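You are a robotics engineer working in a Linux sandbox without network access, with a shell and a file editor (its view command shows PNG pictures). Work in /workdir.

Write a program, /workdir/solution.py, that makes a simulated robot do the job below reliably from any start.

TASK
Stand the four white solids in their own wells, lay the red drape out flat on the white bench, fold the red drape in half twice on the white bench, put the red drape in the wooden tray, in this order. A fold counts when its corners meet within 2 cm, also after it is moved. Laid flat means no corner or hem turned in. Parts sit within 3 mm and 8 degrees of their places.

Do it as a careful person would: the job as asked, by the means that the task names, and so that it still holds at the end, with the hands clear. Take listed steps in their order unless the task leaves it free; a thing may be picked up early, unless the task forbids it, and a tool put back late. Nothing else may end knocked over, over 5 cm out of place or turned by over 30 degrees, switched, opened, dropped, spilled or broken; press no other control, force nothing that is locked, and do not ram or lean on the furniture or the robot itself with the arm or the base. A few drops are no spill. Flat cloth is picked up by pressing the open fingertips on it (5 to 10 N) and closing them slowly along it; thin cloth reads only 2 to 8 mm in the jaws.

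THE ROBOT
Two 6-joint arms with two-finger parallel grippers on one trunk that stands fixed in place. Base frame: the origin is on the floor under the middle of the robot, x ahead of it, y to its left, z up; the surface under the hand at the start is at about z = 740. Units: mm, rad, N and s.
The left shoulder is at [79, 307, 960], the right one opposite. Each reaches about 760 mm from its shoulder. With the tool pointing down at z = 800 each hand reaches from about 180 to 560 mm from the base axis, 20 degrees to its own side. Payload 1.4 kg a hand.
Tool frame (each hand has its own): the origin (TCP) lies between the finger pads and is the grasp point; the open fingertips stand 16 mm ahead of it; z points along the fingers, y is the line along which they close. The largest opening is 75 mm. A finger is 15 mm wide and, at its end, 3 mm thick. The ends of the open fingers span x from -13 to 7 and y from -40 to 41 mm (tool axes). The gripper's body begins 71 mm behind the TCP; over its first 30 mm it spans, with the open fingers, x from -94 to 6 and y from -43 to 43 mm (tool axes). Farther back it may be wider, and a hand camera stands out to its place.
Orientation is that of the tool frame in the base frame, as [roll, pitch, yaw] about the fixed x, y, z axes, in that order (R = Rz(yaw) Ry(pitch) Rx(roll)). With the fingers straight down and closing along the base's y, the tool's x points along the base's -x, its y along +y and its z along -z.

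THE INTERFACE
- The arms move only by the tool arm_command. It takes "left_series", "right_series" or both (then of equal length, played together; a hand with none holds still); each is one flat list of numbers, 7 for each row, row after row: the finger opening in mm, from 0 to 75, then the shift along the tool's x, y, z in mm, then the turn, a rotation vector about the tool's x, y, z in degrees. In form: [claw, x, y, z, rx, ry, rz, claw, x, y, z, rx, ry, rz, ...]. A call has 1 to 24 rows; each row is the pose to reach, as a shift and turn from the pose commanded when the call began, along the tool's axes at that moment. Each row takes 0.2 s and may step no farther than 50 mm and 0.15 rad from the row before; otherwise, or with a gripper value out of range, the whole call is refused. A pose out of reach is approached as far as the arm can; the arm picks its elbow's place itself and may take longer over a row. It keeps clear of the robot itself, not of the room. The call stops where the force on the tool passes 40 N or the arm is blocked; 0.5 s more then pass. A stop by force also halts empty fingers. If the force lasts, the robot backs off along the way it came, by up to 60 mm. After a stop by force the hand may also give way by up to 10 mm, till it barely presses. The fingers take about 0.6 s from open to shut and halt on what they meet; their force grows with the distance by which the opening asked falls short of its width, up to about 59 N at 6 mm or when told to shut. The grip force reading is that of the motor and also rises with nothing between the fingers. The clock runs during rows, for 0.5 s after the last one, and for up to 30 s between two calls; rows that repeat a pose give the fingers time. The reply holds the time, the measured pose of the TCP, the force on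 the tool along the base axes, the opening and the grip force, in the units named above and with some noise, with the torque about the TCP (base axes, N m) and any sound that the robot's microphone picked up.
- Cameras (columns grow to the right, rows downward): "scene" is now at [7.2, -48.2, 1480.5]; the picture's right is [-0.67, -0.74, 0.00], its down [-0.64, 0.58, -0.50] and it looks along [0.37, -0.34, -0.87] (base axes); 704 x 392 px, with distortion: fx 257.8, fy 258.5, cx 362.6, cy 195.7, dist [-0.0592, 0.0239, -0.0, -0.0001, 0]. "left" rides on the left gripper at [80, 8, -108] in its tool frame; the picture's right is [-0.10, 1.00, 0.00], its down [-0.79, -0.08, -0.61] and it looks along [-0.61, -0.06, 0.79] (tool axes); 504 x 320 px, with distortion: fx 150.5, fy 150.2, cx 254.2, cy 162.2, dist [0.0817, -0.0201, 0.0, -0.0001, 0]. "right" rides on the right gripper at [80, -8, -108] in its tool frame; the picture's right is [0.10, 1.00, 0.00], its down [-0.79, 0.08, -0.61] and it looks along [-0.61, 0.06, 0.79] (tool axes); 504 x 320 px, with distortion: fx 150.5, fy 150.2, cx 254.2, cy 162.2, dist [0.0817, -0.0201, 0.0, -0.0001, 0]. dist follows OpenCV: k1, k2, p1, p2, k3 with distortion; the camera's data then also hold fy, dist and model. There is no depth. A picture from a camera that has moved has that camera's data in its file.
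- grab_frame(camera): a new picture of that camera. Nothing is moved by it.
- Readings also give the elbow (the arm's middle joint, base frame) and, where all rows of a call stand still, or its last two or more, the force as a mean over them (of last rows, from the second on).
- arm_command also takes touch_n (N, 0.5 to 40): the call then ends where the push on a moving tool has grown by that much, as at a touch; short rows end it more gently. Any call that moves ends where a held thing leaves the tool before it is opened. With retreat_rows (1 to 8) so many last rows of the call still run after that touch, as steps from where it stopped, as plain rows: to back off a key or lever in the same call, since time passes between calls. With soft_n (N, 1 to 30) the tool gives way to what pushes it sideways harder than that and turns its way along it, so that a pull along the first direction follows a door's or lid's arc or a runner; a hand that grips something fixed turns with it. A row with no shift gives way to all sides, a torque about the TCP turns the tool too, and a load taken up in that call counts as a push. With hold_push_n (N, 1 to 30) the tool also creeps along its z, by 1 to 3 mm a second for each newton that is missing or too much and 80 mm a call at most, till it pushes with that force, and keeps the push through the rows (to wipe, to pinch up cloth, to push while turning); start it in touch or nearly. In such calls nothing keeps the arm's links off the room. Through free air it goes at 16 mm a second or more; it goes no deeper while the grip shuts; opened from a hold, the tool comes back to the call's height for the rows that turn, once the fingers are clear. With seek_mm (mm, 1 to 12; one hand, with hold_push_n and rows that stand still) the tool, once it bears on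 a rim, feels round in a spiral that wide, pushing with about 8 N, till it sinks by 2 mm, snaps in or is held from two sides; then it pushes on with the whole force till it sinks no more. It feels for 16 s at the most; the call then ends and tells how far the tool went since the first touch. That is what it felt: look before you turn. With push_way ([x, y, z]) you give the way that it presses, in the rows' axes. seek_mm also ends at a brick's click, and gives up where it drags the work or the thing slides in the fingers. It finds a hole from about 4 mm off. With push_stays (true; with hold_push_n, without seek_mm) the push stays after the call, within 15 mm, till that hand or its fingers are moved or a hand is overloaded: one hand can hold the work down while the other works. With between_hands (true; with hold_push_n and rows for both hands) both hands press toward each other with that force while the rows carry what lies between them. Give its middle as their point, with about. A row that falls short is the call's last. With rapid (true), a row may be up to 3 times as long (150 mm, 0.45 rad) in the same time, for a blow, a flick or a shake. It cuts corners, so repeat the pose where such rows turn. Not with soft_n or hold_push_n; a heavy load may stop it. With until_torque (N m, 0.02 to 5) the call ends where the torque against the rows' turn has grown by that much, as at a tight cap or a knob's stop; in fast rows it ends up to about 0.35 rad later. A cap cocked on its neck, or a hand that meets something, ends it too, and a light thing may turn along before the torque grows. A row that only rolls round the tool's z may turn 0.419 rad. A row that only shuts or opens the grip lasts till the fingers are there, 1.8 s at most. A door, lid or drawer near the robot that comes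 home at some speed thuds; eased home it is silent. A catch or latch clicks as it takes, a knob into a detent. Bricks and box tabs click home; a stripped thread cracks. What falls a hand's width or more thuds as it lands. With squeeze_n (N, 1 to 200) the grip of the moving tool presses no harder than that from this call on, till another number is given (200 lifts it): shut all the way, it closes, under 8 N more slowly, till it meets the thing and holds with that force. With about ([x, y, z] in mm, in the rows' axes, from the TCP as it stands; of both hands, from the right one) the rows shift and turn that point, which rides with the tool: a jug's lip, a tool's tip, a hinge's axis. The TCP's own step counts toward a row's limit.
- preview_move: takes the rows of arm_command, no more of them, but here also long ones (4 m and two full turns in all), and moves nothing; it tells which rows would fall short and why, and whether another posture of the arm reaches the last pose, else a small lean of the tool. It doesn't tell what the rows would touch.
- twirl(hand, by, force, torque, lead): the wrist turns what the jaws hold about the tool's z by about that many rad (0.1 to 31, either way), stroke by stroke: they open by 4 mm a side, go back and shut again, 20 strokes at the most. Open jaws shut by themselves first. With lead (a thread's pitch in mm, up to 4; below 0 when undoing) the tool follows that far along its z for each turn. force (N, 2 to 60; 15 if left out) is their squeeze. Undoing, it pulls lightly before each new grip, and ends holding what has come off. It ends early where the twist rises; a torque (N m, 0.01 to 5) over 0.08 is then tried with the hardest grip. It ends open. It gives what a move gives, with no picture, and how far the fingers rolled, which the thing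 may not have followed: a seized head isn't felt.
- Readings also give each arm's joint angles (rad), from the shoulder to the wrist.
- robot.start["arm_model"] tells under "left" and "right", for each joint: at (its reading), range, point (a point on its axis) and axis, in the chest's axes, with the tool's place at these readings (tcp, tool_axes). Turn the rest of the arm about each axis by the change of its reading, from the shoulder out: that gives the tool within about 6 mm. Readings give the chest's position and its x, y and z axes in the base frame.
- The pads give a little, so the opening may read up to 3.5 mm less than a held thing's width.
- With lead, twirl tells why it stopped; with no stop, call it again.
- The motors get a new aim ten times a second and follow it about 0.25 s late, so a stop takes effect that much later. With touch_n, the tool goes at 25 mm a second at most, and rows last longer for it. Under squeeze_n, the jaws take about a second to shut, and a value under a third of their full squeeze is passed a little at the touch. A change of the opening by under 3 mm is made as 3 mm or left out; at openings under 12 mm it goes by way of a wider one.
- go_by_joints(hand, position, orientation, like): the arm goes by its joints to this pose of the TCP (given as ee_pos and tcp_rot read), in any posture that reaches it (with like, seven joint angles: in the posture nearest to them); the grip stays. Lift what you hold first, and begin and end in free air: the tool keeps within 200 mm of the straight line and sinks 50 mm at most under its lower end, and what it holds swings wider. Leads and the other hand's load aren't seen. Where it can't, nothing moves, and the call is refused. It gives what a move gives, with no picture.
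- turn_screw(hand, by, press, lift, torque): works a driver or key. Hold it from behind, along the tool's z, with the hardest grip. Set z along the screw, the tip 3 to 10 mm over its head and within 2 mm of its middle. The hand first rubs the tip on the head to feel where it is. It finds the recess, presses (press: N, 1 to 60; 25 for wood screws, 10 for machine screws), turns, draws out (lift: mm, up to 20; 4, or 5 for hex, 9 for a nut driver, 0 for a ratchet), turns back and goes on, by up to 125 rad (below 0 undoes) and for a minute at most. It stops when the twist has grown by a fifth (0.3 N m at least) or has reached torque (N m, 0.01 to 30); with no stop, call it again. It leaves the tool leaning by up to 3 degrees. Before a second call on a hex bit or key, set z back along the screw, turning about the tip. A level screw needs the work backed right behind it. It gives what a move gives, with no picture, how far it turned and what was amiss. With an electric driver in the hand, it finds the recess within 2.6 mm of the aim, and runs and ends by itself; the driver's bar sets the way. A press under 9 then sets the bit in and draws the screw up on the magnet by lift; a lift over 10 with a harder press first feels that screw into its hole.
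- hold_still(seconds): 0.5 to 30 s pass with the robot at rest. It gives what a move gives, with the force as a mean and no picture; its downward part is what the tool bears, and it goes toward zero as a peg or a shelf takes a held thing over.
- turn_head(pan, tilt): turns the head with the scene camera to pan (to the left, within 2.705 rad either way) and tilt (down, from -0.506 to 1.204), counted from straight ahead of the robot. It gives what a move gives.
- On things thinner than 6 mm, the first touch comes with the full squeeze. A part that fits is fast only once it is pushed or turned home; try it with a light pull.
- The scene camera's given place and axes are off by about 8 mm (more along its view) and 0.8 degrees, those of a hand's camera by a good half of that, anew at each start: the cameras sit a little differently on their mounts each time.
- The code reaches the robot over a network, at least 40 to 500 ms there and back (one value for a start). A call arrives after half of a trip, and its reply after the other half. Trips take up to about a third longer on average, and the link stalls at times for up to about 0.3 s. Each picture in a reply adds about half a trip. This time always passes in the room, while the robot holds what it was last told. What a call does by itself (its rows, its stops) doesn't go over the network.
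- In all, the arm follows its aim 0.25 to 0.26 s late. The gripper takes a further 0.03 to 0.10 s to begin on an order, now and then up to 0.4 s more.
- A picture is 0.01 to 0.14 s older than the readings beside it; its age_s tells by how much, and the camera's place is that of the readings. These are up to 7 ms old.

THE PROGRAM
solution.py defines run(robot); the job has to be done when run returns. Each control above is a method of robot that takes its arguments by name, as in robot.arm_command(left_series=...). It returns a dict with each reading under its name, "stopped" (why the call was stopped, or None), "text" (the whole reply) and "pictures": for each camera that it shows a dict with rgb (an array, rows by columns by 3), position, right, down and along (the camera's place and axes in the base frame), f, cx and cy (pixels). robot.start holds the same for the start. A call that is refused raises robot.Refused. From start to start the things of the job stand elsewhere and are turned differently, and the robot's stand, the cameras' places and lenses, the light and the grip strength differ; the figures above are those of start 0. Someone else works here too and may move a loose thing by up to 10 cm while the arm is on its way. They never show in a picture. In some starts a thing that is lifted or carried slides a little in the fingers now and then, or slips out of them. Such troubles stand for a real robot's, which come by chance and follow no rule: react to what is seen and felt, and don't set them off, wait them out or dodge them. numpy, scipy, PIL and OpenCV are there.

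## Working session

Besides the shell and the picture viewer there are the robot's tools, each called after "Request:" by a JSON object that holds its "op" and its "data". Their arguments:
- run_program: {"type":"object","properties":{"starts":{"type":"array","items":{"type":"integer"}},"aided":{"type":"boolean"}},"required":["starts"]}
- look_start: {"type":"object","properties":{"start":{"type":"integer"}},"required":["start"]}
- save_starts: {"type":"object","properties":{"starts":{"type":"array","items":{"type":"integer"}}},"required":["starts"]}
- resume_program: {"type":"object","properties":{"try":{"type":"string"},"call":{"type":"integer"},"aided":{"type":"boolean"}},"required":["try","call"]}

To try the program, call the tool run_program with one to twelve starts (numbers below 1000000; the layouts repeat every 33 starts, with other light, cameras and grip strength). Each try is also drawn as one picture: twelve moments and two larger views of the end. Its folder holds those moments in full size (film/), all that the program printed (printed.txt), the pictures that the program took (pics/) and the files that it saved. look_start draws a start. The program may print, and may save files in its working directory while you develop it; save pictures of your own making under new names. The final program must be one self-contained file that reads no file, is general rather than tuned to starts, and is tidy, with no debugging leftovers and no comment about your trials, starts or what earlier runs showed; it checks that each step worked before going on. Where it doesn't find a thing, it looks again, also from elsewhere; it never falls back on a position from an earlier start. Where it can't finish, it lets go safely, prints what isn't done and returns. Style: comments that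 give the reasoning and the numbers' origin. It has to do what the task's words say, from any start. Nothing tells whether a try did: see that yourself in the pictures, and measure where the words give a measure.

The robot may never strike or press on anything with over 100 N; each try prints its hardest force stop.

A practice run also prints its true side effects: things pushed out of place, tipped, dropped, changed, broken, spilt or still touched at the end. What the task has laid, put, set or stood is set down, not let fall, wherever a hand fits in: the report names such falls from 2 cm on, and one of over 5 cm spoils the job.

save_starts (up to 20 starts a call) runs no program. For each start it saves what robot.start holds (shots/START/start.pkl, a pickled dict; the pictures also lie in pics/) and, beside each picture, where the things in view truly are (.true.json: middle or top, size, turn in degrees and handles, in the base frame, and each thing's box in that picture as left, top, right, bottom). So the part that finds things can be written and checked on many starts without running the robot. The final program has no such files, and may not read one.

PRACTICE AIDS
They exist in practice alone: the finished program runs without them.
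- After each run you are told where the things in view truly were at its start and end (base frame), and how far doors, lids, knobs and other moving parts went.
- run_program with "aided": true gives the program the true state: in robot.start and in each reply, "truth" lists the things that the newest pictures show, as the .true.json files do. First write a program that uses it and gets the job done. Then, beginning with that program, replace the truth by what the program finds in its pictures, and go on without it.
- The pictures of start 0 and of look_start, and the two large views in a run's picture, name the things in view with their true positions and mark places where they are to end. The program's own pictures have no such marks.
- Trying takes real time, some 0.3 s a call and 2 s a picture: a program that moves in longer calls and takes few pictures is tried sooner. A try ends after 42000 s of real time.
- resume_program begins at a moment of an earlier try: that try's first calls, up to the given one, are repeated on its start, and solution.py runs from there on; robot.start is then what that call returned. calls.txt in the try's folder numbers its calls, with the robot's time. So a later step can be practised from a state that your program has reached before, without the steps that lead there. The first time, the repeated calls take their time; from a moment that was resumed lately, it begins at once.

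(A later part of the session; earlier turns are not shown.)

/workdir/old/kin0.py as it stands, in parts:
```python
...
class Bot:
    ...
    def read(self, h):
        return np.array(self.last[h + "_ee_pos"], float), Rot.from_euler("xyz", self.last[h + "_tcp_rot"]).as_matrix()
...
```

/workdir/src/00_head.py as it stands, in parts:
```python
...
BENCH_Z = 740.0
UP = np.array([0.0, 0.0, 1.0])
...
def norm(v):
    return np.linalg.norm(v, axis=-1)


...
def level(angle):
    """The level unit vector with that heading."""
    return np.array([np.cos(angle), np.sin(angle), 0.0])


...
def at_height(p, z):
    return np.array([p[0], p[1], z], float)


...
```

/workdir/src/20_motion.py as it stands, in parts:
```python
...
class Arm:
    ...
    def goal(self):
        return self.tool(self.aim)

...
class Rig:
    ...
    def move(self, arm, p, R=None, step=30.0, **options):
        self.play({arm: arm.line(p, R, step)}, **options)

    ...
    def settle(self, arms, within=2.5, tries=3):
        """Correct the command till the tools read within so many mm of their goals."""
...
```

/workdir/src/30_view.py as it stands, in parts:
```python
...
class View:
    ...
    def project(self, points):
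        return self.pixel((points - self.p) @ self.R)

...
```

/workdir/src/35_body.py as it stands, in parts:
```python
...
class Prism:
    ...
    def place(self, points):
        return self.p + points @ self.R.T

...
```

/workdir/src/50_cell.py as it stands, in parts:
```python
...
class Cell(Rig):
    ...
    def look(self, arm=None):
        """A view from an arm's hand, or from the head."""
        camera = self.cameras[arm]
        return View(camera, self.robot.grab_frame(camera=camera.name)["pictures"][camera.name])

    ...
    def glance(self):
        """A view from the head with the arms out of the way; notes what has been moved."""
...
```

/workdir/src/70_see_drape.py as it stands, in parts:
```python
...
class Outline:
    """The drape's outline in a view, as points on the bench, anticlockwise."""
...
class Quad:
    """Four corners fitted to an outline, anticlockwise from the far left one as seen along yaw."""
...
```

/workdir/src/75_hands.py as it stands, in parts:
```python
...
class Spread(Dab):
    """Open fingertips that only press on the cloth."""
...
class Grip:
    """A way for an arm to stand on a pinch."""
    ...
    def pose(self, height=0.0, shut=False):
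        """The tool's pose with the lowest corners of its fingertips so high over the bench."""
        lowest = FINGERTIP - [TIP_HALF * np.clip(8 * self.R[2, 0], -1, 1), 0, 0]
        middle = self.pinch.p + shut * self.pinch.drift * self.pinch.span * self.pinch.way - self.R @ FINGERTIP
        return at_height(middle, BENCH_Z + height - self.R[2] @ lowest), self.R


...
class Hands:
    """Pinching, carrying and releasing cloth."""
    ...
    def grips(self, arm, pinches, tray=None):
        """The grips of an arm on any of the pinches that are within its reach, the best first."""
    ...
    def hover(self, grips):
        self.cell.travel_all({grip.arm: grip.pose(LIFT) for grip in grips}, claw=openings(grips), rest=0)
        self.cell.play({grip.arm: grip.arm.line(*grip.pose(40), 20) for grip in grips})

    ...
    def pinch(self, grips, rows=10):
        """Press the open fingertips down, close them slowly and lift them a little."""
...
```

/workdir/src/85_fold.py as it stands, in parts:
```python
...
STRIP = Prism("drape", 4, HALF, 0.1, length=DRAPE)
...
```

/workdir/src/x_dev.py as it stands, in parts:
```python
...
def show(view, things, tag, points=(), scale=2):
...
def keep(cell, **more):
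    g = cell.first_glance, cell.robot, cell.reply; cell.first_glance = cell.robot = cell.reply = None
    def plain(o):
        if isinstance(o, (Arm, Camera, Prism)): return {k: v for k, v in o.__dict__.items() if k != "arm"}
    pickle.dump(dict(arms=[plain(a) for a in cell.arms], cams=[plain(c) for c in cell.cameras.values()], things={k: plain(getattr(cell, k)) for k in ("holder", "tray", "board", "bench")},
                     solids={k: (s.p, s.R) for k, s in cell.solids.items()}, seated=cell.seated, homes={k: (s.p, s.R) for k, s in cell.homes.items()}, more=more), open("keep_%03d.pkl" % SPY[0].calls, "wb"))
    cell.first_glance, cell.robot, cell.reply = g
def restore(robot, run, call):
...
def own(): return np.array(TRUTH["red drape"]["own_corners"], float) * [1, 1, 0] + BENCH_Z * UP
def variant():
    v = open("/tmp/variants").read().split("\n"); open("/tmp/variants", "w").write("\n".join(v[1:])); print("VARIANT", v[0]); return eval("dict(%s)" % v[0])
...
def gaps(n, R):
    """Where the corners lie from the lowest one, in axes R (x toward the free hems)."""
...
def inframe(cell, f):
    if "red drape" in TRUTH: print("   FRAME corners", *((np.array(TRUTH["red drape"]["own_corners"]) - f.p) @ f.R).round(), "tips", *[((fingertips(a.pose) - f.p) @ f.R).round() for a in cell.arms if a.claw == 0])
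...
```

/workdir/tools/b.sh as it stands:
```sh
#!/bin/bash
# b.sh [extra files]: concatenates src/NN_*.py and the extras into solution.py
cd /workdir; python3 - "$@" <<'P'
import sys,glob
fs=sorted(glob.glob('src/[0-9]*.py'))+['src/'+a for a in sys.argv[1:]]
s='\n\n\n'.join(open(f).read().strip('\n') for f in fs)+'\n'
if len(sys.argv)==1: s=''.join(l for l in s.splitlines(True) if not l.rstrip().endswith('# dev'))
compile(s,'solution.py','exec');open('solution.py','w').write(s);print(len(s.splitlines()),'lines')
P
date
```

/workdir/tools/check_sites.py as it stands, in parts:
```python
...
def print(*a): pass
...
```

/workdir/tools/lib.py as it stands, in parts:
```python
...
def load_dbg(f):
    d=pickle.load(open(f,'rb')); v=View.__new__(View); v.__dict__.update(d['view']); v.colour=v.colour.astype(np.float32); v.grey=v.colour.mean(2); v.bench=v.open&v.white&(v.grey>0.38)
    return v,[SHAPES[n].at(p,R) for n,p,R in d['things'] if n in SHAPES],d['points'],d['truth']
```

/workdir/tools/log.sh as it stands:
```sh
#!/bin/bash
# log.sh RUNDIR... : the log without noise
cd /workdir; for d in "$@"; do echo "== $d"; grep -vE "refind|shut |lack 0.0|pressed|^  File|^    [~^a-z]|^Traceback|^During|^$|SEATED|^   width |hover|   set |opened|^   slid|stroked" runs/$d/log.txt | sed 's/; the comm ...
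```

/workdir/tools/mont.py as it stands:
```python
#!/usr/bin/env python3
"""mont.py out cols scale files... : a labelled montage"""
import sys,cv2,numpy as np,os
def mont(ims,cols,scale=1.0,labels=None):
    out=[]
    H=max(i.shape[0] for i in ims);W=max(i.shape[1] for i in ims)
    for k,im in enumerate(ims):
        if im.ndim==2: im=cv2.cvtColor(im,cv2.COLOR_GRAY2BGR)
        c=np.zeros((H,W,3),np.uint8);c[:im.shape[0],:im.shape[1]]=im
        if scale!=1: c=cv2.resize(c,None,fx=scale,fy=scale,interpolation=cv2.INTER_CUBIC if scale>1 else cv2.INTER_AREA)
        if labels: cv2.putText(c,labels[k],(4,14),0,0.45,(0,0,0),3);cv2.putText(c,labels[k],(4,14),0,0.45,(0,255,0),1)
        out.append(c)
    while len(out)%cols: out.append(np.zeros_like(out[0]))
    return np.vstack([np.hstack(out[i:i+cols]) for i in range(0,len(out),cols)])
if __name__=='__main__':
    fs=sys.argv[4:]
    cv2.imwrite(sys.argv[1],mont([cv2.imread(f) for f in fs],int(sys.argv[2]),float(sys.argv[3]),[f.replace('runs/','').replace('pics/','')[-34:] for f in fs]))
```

```bash
cd /workdir; tools/log.sh 091_start5; ls runs/091_start5 | grep -E "dbg.*pkl|keep"; cat tools/top.py tools/zoom.py
```

```text
== 091_start5
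VARIANT run="082_start5",call=167,do="12tb"
 quad [452 58 ] len [378 387 390 383] blunt [-0 2 3 4] waves [5 2 5 2 ] area 0.958
 FRAME corners [-185 199 1] [189 194 1] [200 -195 1] [-191 -197 1] tips [-544 359 247] [-416 -601 226]
 ag 1.00 left [499 230 ] [-97 0] 0.40 MiddlePleat
 ag 0.98 right [453 -120] [83 0] 0.42 MiddlePleat
 widths [1.9, 1] call 180
 FRAME corners [-176 198 1] [172 193 1] [178 -200 1] [-173 -199 1] tips [-2 177 18] [1 -179 19]
 stretch 401 372
 FRAME corners [141 191 16] [143 179 19] [164 -196 30] [142 -199 33] tips [149 188 196] [149 -183 207]
 quad [394 116] len [192 396 189 395] blunt [12 1 3 4 ] waves [4 2 1 2 ] area 0.478
DRAPE once open 0 top 756 call 192 real 606
 FRAME corners [79 201 1] [85 181 1] [93 -194 2] [88 -192 1] tips
GAPS1 [6 -20 0] [6 -2 1] worst 21
 quad [394 116] len [192 396 189 394] blunt [13 2 3 3] waves [4 2 0 1] area 0.478
 FRAME corners [393 -4 1] [373 -9 1] [-2 -3 2] [-0 3 1] tips
 first left [35 20] [-55 4 -21]
 ag 1.00 left [483 -39] [7 35] 0.31 Pinch
 widths [2] call 204
 FRAME corners [388 -6 1] [368 -11 1] [30 4 24] [28 11 21] tips [36 18 24]
 widths [2] call 212
 FRAME corners [383 7 1] [364 -0 1] [30 4 23] [29 12 19] tips [37 19 23] [29 149 21]
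 landed [35 22 0 ] [27 161 0 ]
 FRAME corners [2 9 1] [-17 3 1] [-224 16 127] [-227 22 123] tips [-219 30 124] [-230 174 124]
 draw 98 turned 0.0
 FRAME corners [14 14 1] [-5 7 1] [-32 12 22] [-33 19 19] tips [-24 26 22] [-22 160 21]
 tilts [53 17] [-14 10]
 quad [397 164] len [191 212 199 194] blunt [8 13 3 1 ] waves [2 14 1 5] area 0.257
DRAPE twice open 0.27 top 766 call 223 real 807
 FRAME corners [17 13 2] [-3 8 1] [22 -3 8] [-2 12 26] tips
GAPS2 [20 6 1] [25 -10 7] [2 4 25] worst 33 xy 27
 quad [397 164] len [194 191 212 199] blunt [1 7 12 3] waves [6 1 14 1] area 0.257
DRAPE stow open 0.27 top 766 call 224 real 807
GAPS3 [8 6 -7] [-12 0 -8] [13 -10 -1] [-10 4 17] worst 33
 beyond 594
shift tray [22 0] 0 0.95 right [-0 -137 -2] 5 0 call 224
 quad [397 164] len [194 190 212 199] blunt [0 8 11 3] waves [5 2 15 1] area 0.257
DRAPE stow open 0.27 top 766 call 239 real 831
GAPS3 [8 6 -7] [-12 0 -8] [13 -10 -1] [-10 4 17] worst 33
 beyond 591
 berth [369 -16] turn -12 ahead -183 aside 11
 ag 1.00 left [424 190] [-45 0] 0.44 Spread
 quad [371 -17] len [195 189 213 200 ] blunt [1 7 14 4] waves [6 2 15 1] area 0.258
DRAPE stow open 0.27 top 766 call 251 real 878
GAPS3 [7 6 -8] [-11 -0 -8] [14 -9 -0] [-10 3 16] worst 32
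 beyond 403
 berth [369 -16] turn -1 ahead 1 aside 3
 ag 1.00 right [359 -85 ] [-4 0] 0.43 Pinch
 widths [1] call 260
GAPS3 [8 6 -7] [-11 0 -9] [15 -8 -2] [-13 1 18] worst 35
GAPS3 [5 3 -1] [4 -0 -2] [18 -2 9] [-27 -0 -6] worst 47
GAPS3 [6 4 -5] [3 -0 -5] [17 -2 2] [-26 -2 9] worst 44
 quad [342 -284] len [196 201 163 194] blunt [3 2 0 -0] waves [3 23 3 17] area 0.260
DRAPE stow open 0.27 top 768 call 271 real 992
GAPS3 [6 4 -5] [3 -0 -5] [17 -2 2] [-26 -2 9] worst 44
 beyond 130
 ag 1.00 right [347 -340] [-4 0] 0.45 Pinch
 widths [2] call 280
GAPS3 [3 3 -4] [-1 -2 -4] [21 -1 -4] [-24 -0 10] worst 47
GAPS3 [3 3 -4] [-1 -2 -4] [21 -1 -4] [-24 -1 10] worst 47
GAPS3 [4 3 -4] [-0 -2 -4] [22 -2 -4] [-25 1 11] worst 50
 quad [332 -311] len [214 202 171 194] blunt [2 5 0 2] waves [2 22 3 5] area 0.264
DRAPE stow open 0.27 top 773 call 286 real 1067
GAPS3 [3 3 -4] [1 -1 -4] [22 -2 -4] [-26 0 11] worst 50
 beyond 112
shift tray [-22 201] -1 0.98 right [-137 -35 -2] 5 0 call 287
GAPS3 [2 -4 -4] [-1 -1 -4] [-3 -22 -4] [1 27 11] worst 51
real 1116
dbg_181_got.pkl
dbg_192_once.pkl
dbg_214_drawn.pkl
dbg_223_twice.pkl
dbg_224_stow.pkl
dbg_239_stow.pkl
dbg_251_stow.pkl
dbg_271_stow.pkl
dbg_286_stow.pkl
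keep_192.pkl
keep_223.pkl
keep_224.pkl
keep_239.pkl
keep_251.pkl
keep_271.pkl
keep_286.pkl
"""top.py cols px half files: rectified views from above round the drape (x up, y left), true corners as dots"""
import sys
exec(open('/workdir/tools/lib.py').read())
cols,px,half=map(int,sys.argv[1:4]); ims=[]
for f in sys.argv[4:]:
    v,_,_,T=load_dbg(f[:-4]+'.pkl'); o=np.array(T['red drape']['own_corners'],float) if 'red drape' in T else None
    P=Outline(v).points; c=(P.max(0)+P.min(0))/2
    g=np.linspace(half,-half,px); G=np.dstack([*np.meshgrid(g,g,indexing='ij'),np.zeros((px,px))])+c
    im=np.uint8(np.clip(sample(v.colour,v.project(G))[...,::-1],0,1.15)**.8*225).copy()
    for i,p in enumerate(o if o is not None else []): cv2.circle(im,tuple(int(x) for x in ((c-p)[[1,0]]/half+1)*px/2),2,[(0,255,0),(255,0,0),(0,255,255),(255,255,0)][i],-1)
    cv2.putText(im,f.split('start')[1].replace('dbg_','')[:-4],(3,12),0,.4,(0,90,0)); ims.append(im)
ims+=[np.zeros_like(ims[0])]*(-len(ims)%cols)
cv2.imwrite('/workdir/v/a.png',np.vstack([np.hstack(ims[i:i+cols]) for i in range(0,len(ims),cols)]))
"""zoom.py cols px half files: the camera's own view, cropped round the true corners"""
import sys
exec(open('/workdir/tools/lib.py').read())
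cols,px,half=map(int,sys.argv[1:4]); ims=[]
for f in sys.argv[4:]:
    v,_,_,T=load_dbg(f[:-4]+'.pkl'); o=np.array(T['red drape']['own_corners'],float)
    c=v.project(np.array(T['red drape']['centre'],float)[None])[0]; k=px/(2*half)
    im=cv2.warpAffine(np.uint8(np.clip(v.colour[...,::-1],0,1.1)**.7*235),np.array([[k,0,px/2-k*c[0]],[0,k,px/2-k*c[1]]]),(px,px),flags=cv2.INTER_CUBIC)
    for i,u in enumerate(v.project(o)): cv2.circle(im,tuple(int(x) for x in (u-c)*k+px/2),2,[(0,255,0),(255,0,0),(0,255,255),(255,255,0)][i],-1)
    cv2.putText(im,f.split('start')[1].replace('dbg_','')[:-4],(3,12),0,.4,(0,160,0)); ims.append(im)
ims+=[np.zeros_like(ims[0])]*(-len(ims)%cols)
cv2.imwrite('/workdir/v/a.png',np.vstack([np.hstack(ims[i:i+cols]) for i in range(0,len(ims),cols)]))
```

```bash
cd /workdir && python3 tools/top.py 3 440 230 runs/091_start5/dbg_{181_got,192_once,214_drawn}.pkl && cp v/a.png v/b.png && python3 tools/top.py 3 440 140 runs/091_start5/dbg_{223_twice,271_stow,286_stow}.pkl && python3 -c "
import cv2,numpy as np
cv2.imwrite('v/a.png',np.vstack([cv2.imread('v/b.png'),cv2.imread('v/a.png')]))"
```

```text
(no output)
```

View /workdir/v/a.png

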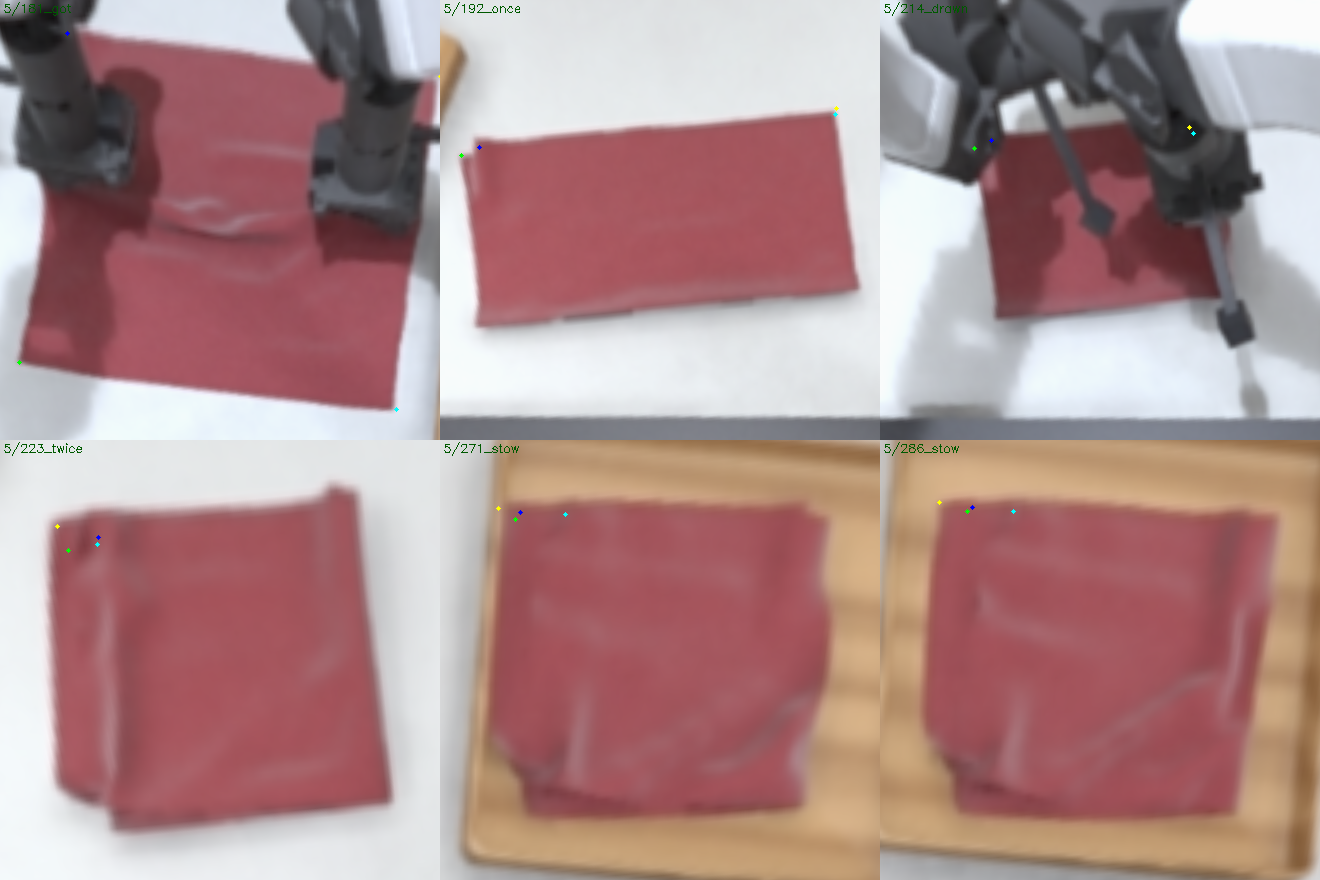

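```bash
cd /workdir; ls runs/091_start5/film; python3 -c "
import cv2,glob
for f in sorted(glob.glob('runs/091_start5/film/*'))[-3:]: print(f,cv2.imread(f).shape)"; cat old/x_fold2_two.py | head -70; cat runs/062_start13/log.txt | cut -c1-200
```

```text
00_0s.png
01_40s.png
02_94s.png
03_127s.png
04_185s.png
05_262s.png
06_329s.png
07_405s.png
08_480s.png
09_508s.png
10_563s.png
11_599s.png
runs/091_start5/film/09_508s.png (400, 640, 3)
runs/091_start5/film/10_563s.png (400, 640, 3)
runs/091_start5/film/11_599s.png (400, 640, 3)


def main(robot):
    v = variant(); globals().update({k: x for k, x in v.items() if k.isupper()})
    c, more = restore(robot, "031_start13", 188); h = Hands(c); L, R = c.arms
    c.look(); o = own(); inward = unit(o[1] - o[2]); back = np.cross(UP, inward); axis = back
    inner = {L: o[2] + v["at"] * back + 34 * inward, R: o[2] + v["at2"] * back + 36 * inward}
    def see(t): show(c.look(), [], t); drape(t); tips(c); print("gap", arms_gap(L.q, R.q))
    out = Outline(c.look())
    g = h.grips(L, [Pinch(inner[L], inward)])[0]
    h.approach([g], out); h.pinch([g])
    h.carry({L: [inner[L] + 22 * UP]}, turn_matrix(np.radians(v["tilt"]) * axis), step=1)
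    gs = h.grips(R, [Pinch(inner[R], inward)])
    g = max(gs, key=lambda g: min(35, *[arms_gap(L.q, R.joints(*g.pose(z))) for z in (0, 40, LIFT)]) / 30 + g.merit)
    c.travel(R, *g.pose(LIFT), claw=SPAN); h.pinch([g]); see("a")
    def go(x, z, step=12): h.carry({arm: [inner[arm] + x * inward + z * UP] for arm in c.arms}, step=step)
    d = v["draw"]
    go(-d, 50); see("b"); moved = (o[1] - own()[1]) @ inward; print("moved", moved)
    go(160 - moved, v["z"]); see("c"); go(290 - moved, 50); go(335 - moved, 20); see("d")
    h.release(UP + inward * 0.3, 24, 50 * inward)
    show(c.glance(), [], "f"); drape("B"); gaps(2, np.array([inward, back, UP]).T)
VARIANT at=34, at2=145, tilt=50, draw=70, z=90
   agreement 0.97 left [466.9 -30.2] [ 2. 20.] 0.39
   pressed left [-2.2  5.1 -1.8] [ 2.9 -4.7 13.8]
   shut left [-2.2 -3.3 -1.2] [ 5.9 -6.6  4.6]
   widths [2] call 201
   pressed right [-5.3 -2.5 -3.5] [ 0.3  0.5 12. ]
   shut right [ -2.1 -13.6  -2.8] [-2.3 -6.3  9. ]
   widths [2] call 211
DRAPE a [[474, 313, 747], [487, 320, 741], [488, -19, 770], [480, -11, 766]] open 0.45 top 785.0 call 212 real 157
     tips [460.8 -21.1 756.2] [357.7 -36.3 757.5] [2, 2]
gap 0.29937654541047465
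   lack 0.00 [-7. -1. -7.  7.  0.  0.] 0.1 s
DRAPE b [[502, 239, 747], [515, 244, 741], [494, -93, 800], [486, -86, 796]] open 0.45 top 810.0 call 214 real 176
     tips [465.8 -94.6 788.4] [ 355.1 -106.9  789.6] [2, 2]
gap 33.89784024885293
moved 83.8201128653184
   lack 0.00 [-7. -1. -6.  6. -0.  0.] 0.1 s
DRAPE c [[502, 238, 747], [516, 244, 741], [488, 52, 835], [479, 59, 833]] open 0.34 top 846.0 call 216 real 203
     tips [459.4  51.  824.4] [351.3  40.3 825.9] [2, 2]
gap 29.619208628342868
   lack 0.00 [-7. -1. -6.  6. -1.  1.] 0.1 s
   lack 0.00 [-6. -1. -6.  9. -3.  1.] 0.1 s
DRAPE d [[504, 239, 749], [516, 244, 741], [481, 224, 770], [473, 232, 766]] open 0.25 top 778.0 call 219 real 246
     tips [452.1 224.7 756.9] [343.5 216.  756.4] [2, 2]
gap 27.902551687986822
   lack 0.00 [-4.  2. -5. 24. -5.  4.] 0.2 s
   refind holder 0.88 vs truth [-2.3  5.   2.5] tilt 0/0
   refind tray 0.90 vs truth [ 0.  -0.   2.4] tilt 0/0
DRAPE B [[505, 237, 752], [514, 244, 741], [483, 255, 746], [476, 244, 747]] open 0.27 top 759.0 call 224 real 275
GAPS2 [12. 31.  5.] [ 1. 38.  6.] [-7.  9. 11.] worst 38 xy 38
real 275
```

```bash
cd /workdir && cat src/20_motion.py | sed -n 1,311p
```

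```text
# -------------------------------------------------------------------- motion

# The joints are springs (N m per rad) with dry friction: each comes to rest
# short of its aim by DEAD_BAND, half the width of its hysteresis loop.
STIFFNESS = np.array([80.0, 80.0, 80.0, 10.0, 10.0, 10.0])
DEAD_BAND = np.radians([0.3, 1.45, 1.0, 0.8, 0.65, 0.55])
# Behind the motor, each link trails by the play of its gear.
GEAR_PLAY = np.radians([0.14, 0.08, 0.04, 0.04, 0.07, 0.08])
JITTER = np.radians(0.15)  # the scatter of where a joint comes to rest
ROW_MM, ROW_RAD, CALL_ROWS = 48.0, 0.145, 24  # just inside arm_command's limits
ARMS_APART = 25.0  # each arm may trail its command by some 10 mm
DETOURS = sorted(itertools.product(range(0, 121, 20), range(-60, 121, 20)), key=lambda d: np.hypot(*d))
LIFT = 95.0  # how far a hand comes straight down and goes straight up
CLEAR_Z = BENCH_Z + 115  # a hand above this passes over everything on the bench


def spread_over(knots, count, way=None):
    """So many even steps through knots that lie so far along a way; the first knot is left out."""
    way = np.arange(len(knots)) if way is None else way
    return np.array([np.interp(np.linspace(0, way[-1], count + 1)[1:], way, k) for k in np.transpose(knots)]).T


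class Arm:
    """One arm: what it was told, what it reads, and how its readings err."""

    def __init__(self, hand, reading):
        self.hand, self.shoulder = hand, SHOULDER[hand]
        self.ahead = inverse(hand, self.shoulder + [300, 0, -100], tool_turn(0))
        self.set_error(np.zeros(12))
        self.wall = level(0), 1000.0  # the way to the wall behind the bench and its distance, once they are known
        self.update(reading)
        self.told, self.claw = self.read, OPEN  # the pose that the next rows count from
        self.forget_aim()

    def forget_aim(self):
        self.drag = np.zeros(6)  # the way that each joint last moved, -1 to 1
        self.aim = self.q        # the true joint angles that are aimed at
        self.push = np.zeros(3)  # the force that the tool is asked to exert
        self.trim = np.zeros(6)  # what settling has added to the command

    def set_error(self, error):
        """Six joint offsets, then a shift and a turn of the whole arm.

        The shift is counted at a tool ahead of the shoulder, where it is least.
        """
        self.error, self.offset, self.turn = error, error[:6], turn_matrix(error[9:])
        read, true = (forward(self.hand, self.ahead + d)[0] for d in (0, self.offset))
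        self.shift = read + error[6:9] - self.turn @ true

    def tool(self, q):
        """The true pose of the tool at true joint angles."""
        p, R = forward(self.hand, q)
        return self.turn @ p + self.shift, self.turn @ R

    def joints(self, p, R):
        return inverse(self.hand, (p - self.shift) @ self.turn, self.turn.T @ R)

    def update(self, reading):
        turn = Rotation.from_euler("xyz", reading[self.hand + "_tcp_rot"]).as_matrix()
        self.read = (np.array(reading[self.hand + "_ee_pos"], float), turn)
        self.width = float(reading[self.hand + "_width"])
        self.force = np.array(reading[self.hand + "_contact_force"], float)

    @property
    def q(self):
        return inverse(self.hand, *self.read) + self.offset - GEAR_PLAY * self.drag

    @property
    def pose(self):
        return self.tool(self.q)

    @property
    def goal(self):
        return self.tool(self.aim)

    def leeways(self, p, R):
        """About the radians left to the joint stops, to singular elbow, wrist and shoulder, to robot, wall and bench."""
        q = self.joints(p, R)
        short = norm(self.tool(q)[0] - p) if q[2] <= ELBOW_STRAIGHT else 0.0
        centres, radii = p + OPEN_HAND[:, :3] @ R.T, OPEN_HAND[:, 3]
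        # Within 0.35 rad of a straight elbow, its friction alone reads as 40 N and stops the arm.
        return np.append(np.minimum(q - self.offset - Q_LOW, Q_HIGH + self.offset - q),
                         [0.5 * (q[2] - ELBOW_STRAIGHT - 0.35) - short / 100, 1.25 - abs(q[4] - np.pi / 2),
                          (norm((p - R @ HAND - self.shoulder)[:2]) - 45) / 300,
                          (body_gap(self.hand, q - self.offset) - 10) / 150,
                          (self.wall[1] - centres @ self.wall[0] - radii).min() / 200,
                          (centres[:, 2] - radii - BENCH_Z)[BEHIND_FINGERS].min() / 70])

    def leeway(self, p, R):
        return self.leeways(p, R).min()

    def line(self, p, R=None, step=30.0, rows=1, start=None):
        """Joint rows that take the tool along a straight line."""
        p0, R0 = start or self.goal
        turn = turn_vector(R0.T @ (R0 if R is None else R))
        n = int(np.ceil(max(rows, norm(p - p0) / step, norm(turn) * 280 / step)))
        return [self.joints(p0 + t * (p - p0), R0 @ turn_matrix(t * turn))
                for t in np.arange(1, n + 1) / n]

    def swing(self, p, R, floor=CLEAR_Z, step=40.0):
        """Joint rows to a pose: by the joints, but over floor and round the robot itself."""
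        def cleared(q):
            place, turn = self.tool(q)
            lowest = (place[2] + OPEN_HAND[:, :3] @ turn[2] - OPEN_HAND[:, 3]).min()
            place = place + max(0.0, floor - lowest) * UP
            out = level(heading(place - self.shoulder))
            for rise, away in DETOURS:
                if self.leeway(place + rise * UP + away * out, turn) > enough:
                    return self.joints(place + rise * UP + away * out, turn)
            return q

        enough = min(0.08, self.leeway(p, R), self.leeway(*self.goal)) - 0.01
        end = self.joints(p, R)
        knots = np.array([self.aim, *map(cleared, np.linspace(self.aim, end, 25)), end])
        poses = [self.tool(q) for q in knots]
        way = np.cumsum([0] + [max(norm(b[0] - a[0]), 300 * norm(turn_vector(a[1].T @ b[1])), 1e-3)
                               for a, b in zip(poses, poses[1:])])
        self.trim = np.zeros(6)
        return spread_over(knots, int(np.ceil(way[-1] / step)), way)

    def order(self, q, push):
        """The pose to command so that the joints come to q and the tool exerts push."""
        self.drag = np.clip(self.drag + (q - self.aim) / 0.002, -1, 1)
        self.aim, self.push = q, push
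        points, _, p, _ = chain(self.hand, q)
        band = DEAD_BAND.copy()
        # The shoulder's friction grows with its load, so with the wrist's reach.
        band[1] *= 0.55 + 0.45 * norm((points[3] - points[1])[:2]) / 380
        spring = jacobian(self.hand, q)[:3].T @ push / 1000 / STIFFNESS
        told = q - self.offset + self.drag * (band + GEAR_PLAY) + spring + self.trim
        told[2] = max(told[2], ELBOW_STRAIGHT + 0.1)
        return forward(self.hand, np.clip(told, Q_LOW + 0.04, Q_HIGH - 0.04))

    def make_up(self):
        """Add to the command what each joint still lacks, where that is more than its jitter."""
        lack = self.aim - self.q
        matters = abs(lack) > JITTER + GEAR_PLAY
        # A joint that has gone too far must cross its dead band again, and then tends to jump.
        back = matters & (lack * self.drag < 0)
        self.trim += matters * lack - back * np.sign(lack) * 2 * JITTER
        self.drag = np.where(matters, np.sign(lack), self.drag)


def in_short_rows(tracks):
    """The same tracks, with rows put in wherever a step is longer than arm_command takes."""
    rows = {arm: [arm.told] for arm in tracks}
    for poses in zip(*tracks.values()):
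        steps = [(p - old[-1][0], turn_vector(old[-1][1].T @ R), claw)
                 for (p, R, claw), old in zip(poses, rows.values())]
        parts = int(max(max(norm(shift) / ROW_MM, norm(turn) / ROW_RAD) for shift, turn, _ in steps)) + 1
        for (shift, turn, claw), old in zip(steps, rows.values()):
            p, R = old[-1][:2]
            old += [(p + t * shift, R @ turn_matrix(t * turn), claw) for t in np.arange(1, parts + 1) / parts]
    return {arm: old[1:] for arm, old in rows.items()}


class Rig:
    """The robot with its two arms."""

    def __init__(self, robot):
        self.robot = robot
        self.left, self.right = self.arms = [Arm(hand, robot.start) for hand in SIDE]
        self.reply = robot.start

    def note(self, reply):
        self.reply = reply
        for arm in self.arms:
            arm.update(reply)

    def wait(self, seconds):
        self.note(self.robot.hold_still(seconds=seconds))

    def play(self, paths, claw=None, push=(0, 0, 0), rest=2):
        """Run joint rows ({arm: rows}) while the opening and the push ramp to new values.

        The wrists need two rows of rest to catch up.
        """
        n = max(len(path) for path in paths.values())
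        tracks = {arm: [] for arm in paths}
        for arm, path in paths.items():
            claw0, push0 = arm.claw, arm.push
            claw1 = claw0 if claw is None else claw[arm] if isinstance(claw, dict) else claw
            for t, q in zip(np.arange(1, n + 1) / n, spread_over([arm.aim, *path], n)):
                pose = arm.order(q, push0 + t * (np.asarray(push) - push0))
                opening = claw0 + t * (claw1 - claw0)
                # To narrow openings the fingers go by way of a wider one, which would ruck the cloth up.
                tracks[arm].append((*pose, opening * (opening > 13)))
            tracks[arm] += tracks[arm][-1:] * rest
        self.follow(tracks)

    def follow(self, tracks):
        """Command poses ({arm: [(place, turn, opening)]}), call after call.

        A joint that sticks in its dead band can stop a call as blocked, and a change in a pinched
        fold as a lost load. These are worth going on after, as is a joint that grazes its end.
        """
        stops = 0
        while any(tracks.values()):
            tracks = in_short_rows(tracks)
            done = min(CALL_ROWS, *map(len, tracks.values()))
            series = {}
            for arm, track in tracks.items():
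                p0, R0 = arm.told
                series[arm.hand + "_series"] = [
                    float(x) for p, R, claw in track[:done]
                    for x in (np.clip(claw, 0, OPEN), *(R0.T @ (p - p0)), *np.degrees(turn_vector(R0.T @ R)))]
            self.note(self.robot.arm_command(**series))
            short = re.search(".*out of reach.*", self.reply["text"])
            trouble = self.reply["stopped"] or (short and short[0])
            if trouble:
                print("  !", trouble[:150], [a.width for a in tracks])  # dev
                row = re.search(r"row (\d+)", trouble)
                done, stops = min(done, int(row[1])) if row else done, stops + 1 + ("outside" in trouble)
            for arm, track in tracks.items():
                arm.told, arm.claw = track[done - 1][:2], track[done - 1][2]
                if trouble:
                    self.resync(arm)
            if trouble and (stops > 3 or not re.search("blocked|left the|at its end|this posture", trouble)):
                for arm in tracks:
                    arm.forget_aim()
                raise Stopped(trouble)
            tracks = {arm: track[done - bool(trouble and not short):] for arm, track in tracks.items()}

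    def resync(self, arm):
        """Make the commanded pose known again by commanding the present one in the base frame."""
        p, R = arm.told = arm.read
        try:
            self.note(self.robot.go_by_joints(
                hand=arm.hand, position=p.tolist(),
                orientation=Rotation.from_matrix(R).as_euler("xyz").tolist(),
                like=list(self.reply[arm.hand + "_joint angles"])))
        except self.robot.Refused as refusal:
            print("The commanded pose is taken from the reading:", refusal)

    def move(self, arm, p, R=None, step=30.0, **options):
        self.play({arm: arm.line(p, R, step)}, **options)

    def stay(self, arms, rows, **options):
        """Rows in which only the opening or the push changes."""
        self.play({arm: [arm.aim] * rows for arm in arms}, **options)

    def settle(self, arms, within=2.5, tries=3):
        """Correct the command till the tools read within so many mm of their goals."""
        for _ in range(tries):
            off = [arm for arm in arms if norm(arm.pose[0] - arm.goal[0]) > within]
            if not off:
                return
            for arm in off:
                arm.make_up()
            self.stay(off, 2, rest=0)

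    def travel(self, arm, p, R, floor=CLEAR_Z, **options):
        self.travel_all({arm: (p, R)}, floor, **options)

    def travel_all(self, poses, floor=CLEAR_Z, **options):
        """Swing arms to poses ({arm: pose}), bowing outward or one after the other if that keeps them apart."""
        def gaps(rows):
            return np.array([arms_gap(*(dict(zip(rows, row)).get(arm, arm.aim) for arm in self.arms))
                             for row in zip(*rows.values())])

        paths = {arm: [arm.aim, *arm.swing(*pose, floor)] for arm, pose in poses.items()}
        n, choices = max(map(len, paths.values())) - 1, []
        bow = np.outer(np.minimum(1, 2 * np.sin(np.linspace(0, np.pi, n + 1)[1:])), [-1, 0, 0, 0, 0, 0])
        enough = min(ARMS_APART, *gaps({arm: (path[0], path[-1]) for arm, path in paths.items()})) - 2
        for aside, late in itertools.product((0.0, 0.15, 0.3, 0.5, 0.7), (None, *paths)[:2 * len(paths) - 1]):
            rows = {arm: spread_over(path, n) + aside * bow for arm, path in paths.items()}
            if aside and min(arm.leeway(*arm.tool(q)) for arm in rows for q in rows[arm]) < 0:
                continue
            if late:
                rows = {arm: np.pad(rows[arm], [(n, 0) if arm is late else (0, n), (0, 0)], "edge") for arm in rows}
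            choices.append((gaps(rows).min(), rows))
            if choices[-1][0] > enough:
                break
        self.play(max(choices, key=first)[1], **options)

    def let_go(self, arms, claw):
        """Ease the push, open and rise from where the hands truly are."""
        poses = {arm: arm.pose for arm in arms}
        for arm in arms:
            arm.trim = np.zeros(6)
        self.play({arm: arm.line(*pose) for arm, pose in poses.items()}, rest=1)
        self.stay(arms, 3, claw=claw, rest=1)
        self.play({arm: arm.line(p + np.clip(CLEAR_Z + 45 - p[2], 0, LIFT) * UP, step=12)
                   for arm, (p, _) in poses.items()})

    def back_off(self, arms):
        """After a stop: take the hands a little up and toward their shoulders, as far as they go."""
        for arm in arms:
            arm.forget_aim()
            try:
                back = at_height(arm.shoulder - arm.goal[0], 0)
                self.move(arm, arm.goal[0] + (norm(back) - 300) / 5 * unit(back) + 40 * UP, step=20)
            except Stopped as trouble:
                print(f"The {arm.hand} hand is held up: {trouble}")

    def park(self, arms, tries=4):
        """Swing arms, folded short, to their own sides, out of the scene camera's way."""
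        poses = {}
        for arm in arms:
            yaw = -SIDE[arm.hand] * np.radians(118)
            place = arm.shoulder + 210 * level(yaw) + 20 * UP
            if norm(arm.goal[0] - place) > 30:
                poses[arm] = place, tool_turn(yaw)
        try:
            if poses:
                self.travel_all(poses)
        except Stopped:
            if tries == 1:
                raise
            self.back_off(poses)
            self.park(arms, tries - 1)
```

```bash
cd /workdir && cp src/x_run.py old/x_run_pleat.py && cat > src/x_run.py <<'E'


def main(robot):
    v = variant(); exec(v.get("x", ""), globals())
    c, more = restore(robot, v["run"], v["call"]); h = Hands(c); L, R = c.arms
    quad = Quad(Outline(c.glance()), more["yaw"])
    x = level(more["yaw"]); y = np.cross(UP, x); f = STRIP.at(at_height(own()[0], BENCH_Z), np.array([x, y, UP]).T)
    def at(a, b, z=0): return f.place(np.array([a, b, z]))
    def see(tag, arm=L): 
        show(c.look(arm), [], tag, scale=3); print(tag, end=" ") if 0 else None; print(tag); inframe(c, f); gaps(2, f.R)
    def grip(a, b, way=y): return h.grips(L, [Spread(at(a, b) + Spread.span / 2 * way, way)])[0]
    def to(g, a, b, z): return Grip(L, Spread(at(a, b) + Spread.span / 2 * g.pinch.way, g.pinch.way), g.yaw, g.lean).pose(z)
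    inframe(c, f)
    exec(open("/tmp/exp.py").read(), {**globals(), **locals()})
    show(c.glance(), [], "end"); inframe(c, f); gaps(2, f.R); keep(c, **more)
E
cat > /tmp/exp.py <<'E'
g = grip(-20, 50); print("grip", np.degrees([g.yaw, g.lean]))
h.hover([g]); see("before")
for b in (50, 140):
    c.move(L, *to(g, -70, b, 35), step=20); c.move(L, *to(g, -70, b, 10), step=8); c.settle([L])
    c.move(L, *to(g, -14, b, 10), step=6); see("pushed"); print(L.pose[0] - L.goal[0])
    c.move(L, *to(g, -14, b, 3), step=3, push=-4 * UP); see("pressed"); print(L.pose[0] - L.goal[0])
    c.move(L, *to(g, -14, b, 45), step=10); see("lifted")
# nudge from the end
c.move(L, *to(g, 30, 45, 45), step=20); c.move(L, *to(g, 30, 45, 0), step=8, push=-2 * UP)
c.move(L, *to(g, -15, 45, 0), step=6, push=-2 * UP); see("nudged")
c.move(L, *to(g, 20, 45, 0), step=6, push=-2 * UP); c.move(L, *to(g, 0, 45, 45), step=10); see("back")
E
echo 'run="091_start5",call=223' > /tmp/variants; tools/b.sh x_dev.py x_run.py
```

```text
3031 lines
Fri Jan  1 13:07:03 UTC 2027
```

Request:
{"op": "resume_program", "data": {"try": "091_start5", "call": 223, "aided": true}}

```text
start 5: the program ran to its end; ended at 504 s after 35 calls; force stops 0; side effects: drape tray was pushed out of place; picture: runs/092_start5/film.png
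truly, at the start (base frame, mm): wooden holder middle [525.0, 409.0, 752.0], turned 157.0 degrees; white cube middle [226.0, 429.0, 770.0], turned -84.0 degrees; white cylinder middle [306.0, 437.0, 783.0], turned -84.0 degrees; white six-sided prism middle [318.0, 531.0, 779.0], turned -72.0 degrees; white ball middle [217.0, 512.0, 774.0], turned -84.0 degrees; red drape middle [380.0, 161.0, 762.0], its own corners [[400.0, 188.0, 740.0], [295.0, 250.0, 741.0], [379.0, 95.0, 741.0], [499.0, 101.0, 743.0]], 23% lying open; white bench top [496.0, 140.0, 740.0], turned 90.0 degrees; drape tray top [319.0, -105.0, 745.0], turned -96.0 degrees; wooden tray middle [319.0, -105.0, 754.0], turned -96.0 degrees; parts board middle [261.0, 475.0, 747.0], turned -84.0 degrees
truly, at the end (base frame, mm): wooden holder middle [501.0, 470.0, 752.0], turned 157.0 degrees; white cube middle [226.0, 429.0, 770.0], turned -84.0 degrees; white cylinder middle [306.0, 437.0, 783.0], turned -84.0 degrees; white six-sided prism middle [318.0, 531.0, 779.0], turned -72.0 degrees; white ball middle [217.0, 512.0, 774.0], turned -84.0 degrees; red drape middle [393.0, 152.0, 743.0], its own corners [[468.0, 246.0, 741.0], [476.0, 239.0, 741.0], [482.0, 261.0, 741.0], [477.0, 240.0, 755.0]], 27% lying open; white bench top [496.0, 140.0, 740.0], turned 90.0 degrees; drape tray top [320.0, -306.0, 745.0], turned -95.0 degrees; parts board middle [261.0, 475.0, 747.0], turned -84.0 degrees
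```

```bash
cd /workdir; tools/log.sh 092_start5 | grep -v GAPS | paste -s -d' ' | sed 's/ \(before\|pushed\|pressed\|lifted\|nudged\|back\) /\n\1/g'; cd runs/092_start5; ls dbg*pkl; cat > /workdir/tools/near.py <<'E'
"""near.py cols px half files: the camera's own view, cropped round the mean of the true corners"""
import sys
exec(open('/workdir/tools/lib.py').read())
cols,px,half=map(int,sys.argv[1:4]); ims=[]
for f in sys.argv[4:]:
    v,_,_,T=load_dbg(f[:-4]+'.pkl'); o=np.array(T['red drape']['own_corners'],float)
    o1=o[norm(o-o[norm(o-v.p).argmin()])<100]
    c=v.project(o1.mean(0)[None])[0]; k=px/(2*half)
    im=cv2.warpAffine(np.uint8(np.clip(v.colour[...,::-1],0,1.1)**.7*235),np.array([[k,0,px/2-k*c[0]],[0,k,px/2-k*c[1]]]),(px,px),flags=cv2.INTER_CUBIC)
    for i,u in enumerate(v.project(o)): cv2.circle(im,tuple(int(x) for x in np.clip((u-c)*k+px/2,-9999,9999)),2,[(0,255,0),(255,0,0),(0,255,255),(255,255,0)][i],-1)
    cv2.putText(im,f.split('start')[1].replace('dbg_','')[:-4],(3,12),0,.4,(0,160,0)); ims.append(im)
ims+=[np.zeros_like(ims[0])]*(-len(ims)%cols)
cv2.imwrite('/workdir/v/a.png',np.vstack([np.hstack(ims[i:i+cols]) for i in range(0,len(ims),cols)]))
E
cd /workdir; python3 tools/near.py 4 380 90 $(ls runs/092_start5/dbg*pkl | grep -E "before|pushed|lifted|nudged|back|end")
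```

```text
== 092_start5 VARIANT run="091_start5",call=223  quad [398 164] len [213 199 194 188] blunt [10 3 0 7] waves [16 1 6 1] area 0.257  FRAME corners [0 0 2] [-20 -6 1] [5 -16 8] [-18 -2 26] tips grip [-82 0 ]
before FRAME corners [0 0 2] [-20 -6 1] [5 -16 8] [-18 -2 26] tips
pushed FRAME corners [0 0 2] [-20 -6 0] [5 -16 9] [-12 -2 27] tips [-1 0 1]  FRAME corners [0 0 0] [-11 -8 2] [8 -15 2] [-13 -4 17] tips [-7 2 -1]
lifted FRAME corners [0 0 1] [-9 -8 1] [10 -14 1] [-9 -8 15] tips
pushed FRAME corners [0 0 1] [-9 -8 1] [10 -14 1] [-9 -8 15] tips [-1 0 1]  FRAME corners [0 0 1] [-9 -8 1] [10 -14 1] [-9 -8 15] tips [-6 2 -1]
lifted FRAME corners [0 0 1] [-9 -8 1] [10 -14 1] [-9 -8 15] tips
nudged FRAME corners [-14 -2 0] [-24 -10 1] [-10 -19 1] [-30 -9 17] tips
back FRAME corners [-11 -3 1] [-19 -10 1] [2 -18 1] [-19 -11 15] tips  FRAME corners [-11 -3 1] [-19 -10 1] [2 -18 1] [-19 -11 15] tips real 390
dbg_228_before.pkl
dbg_234_pushed.pkl
dbg_236_pressed.pkl
dbg_238_lifted.pkl
dbg_244_pushed.pkl
dbg_246_pressed.pkl
dbg_248_lifted.pkl
dbg_252_nudged.pkl
dbg_255_back.pkl
dbg_258_end.pkl
```

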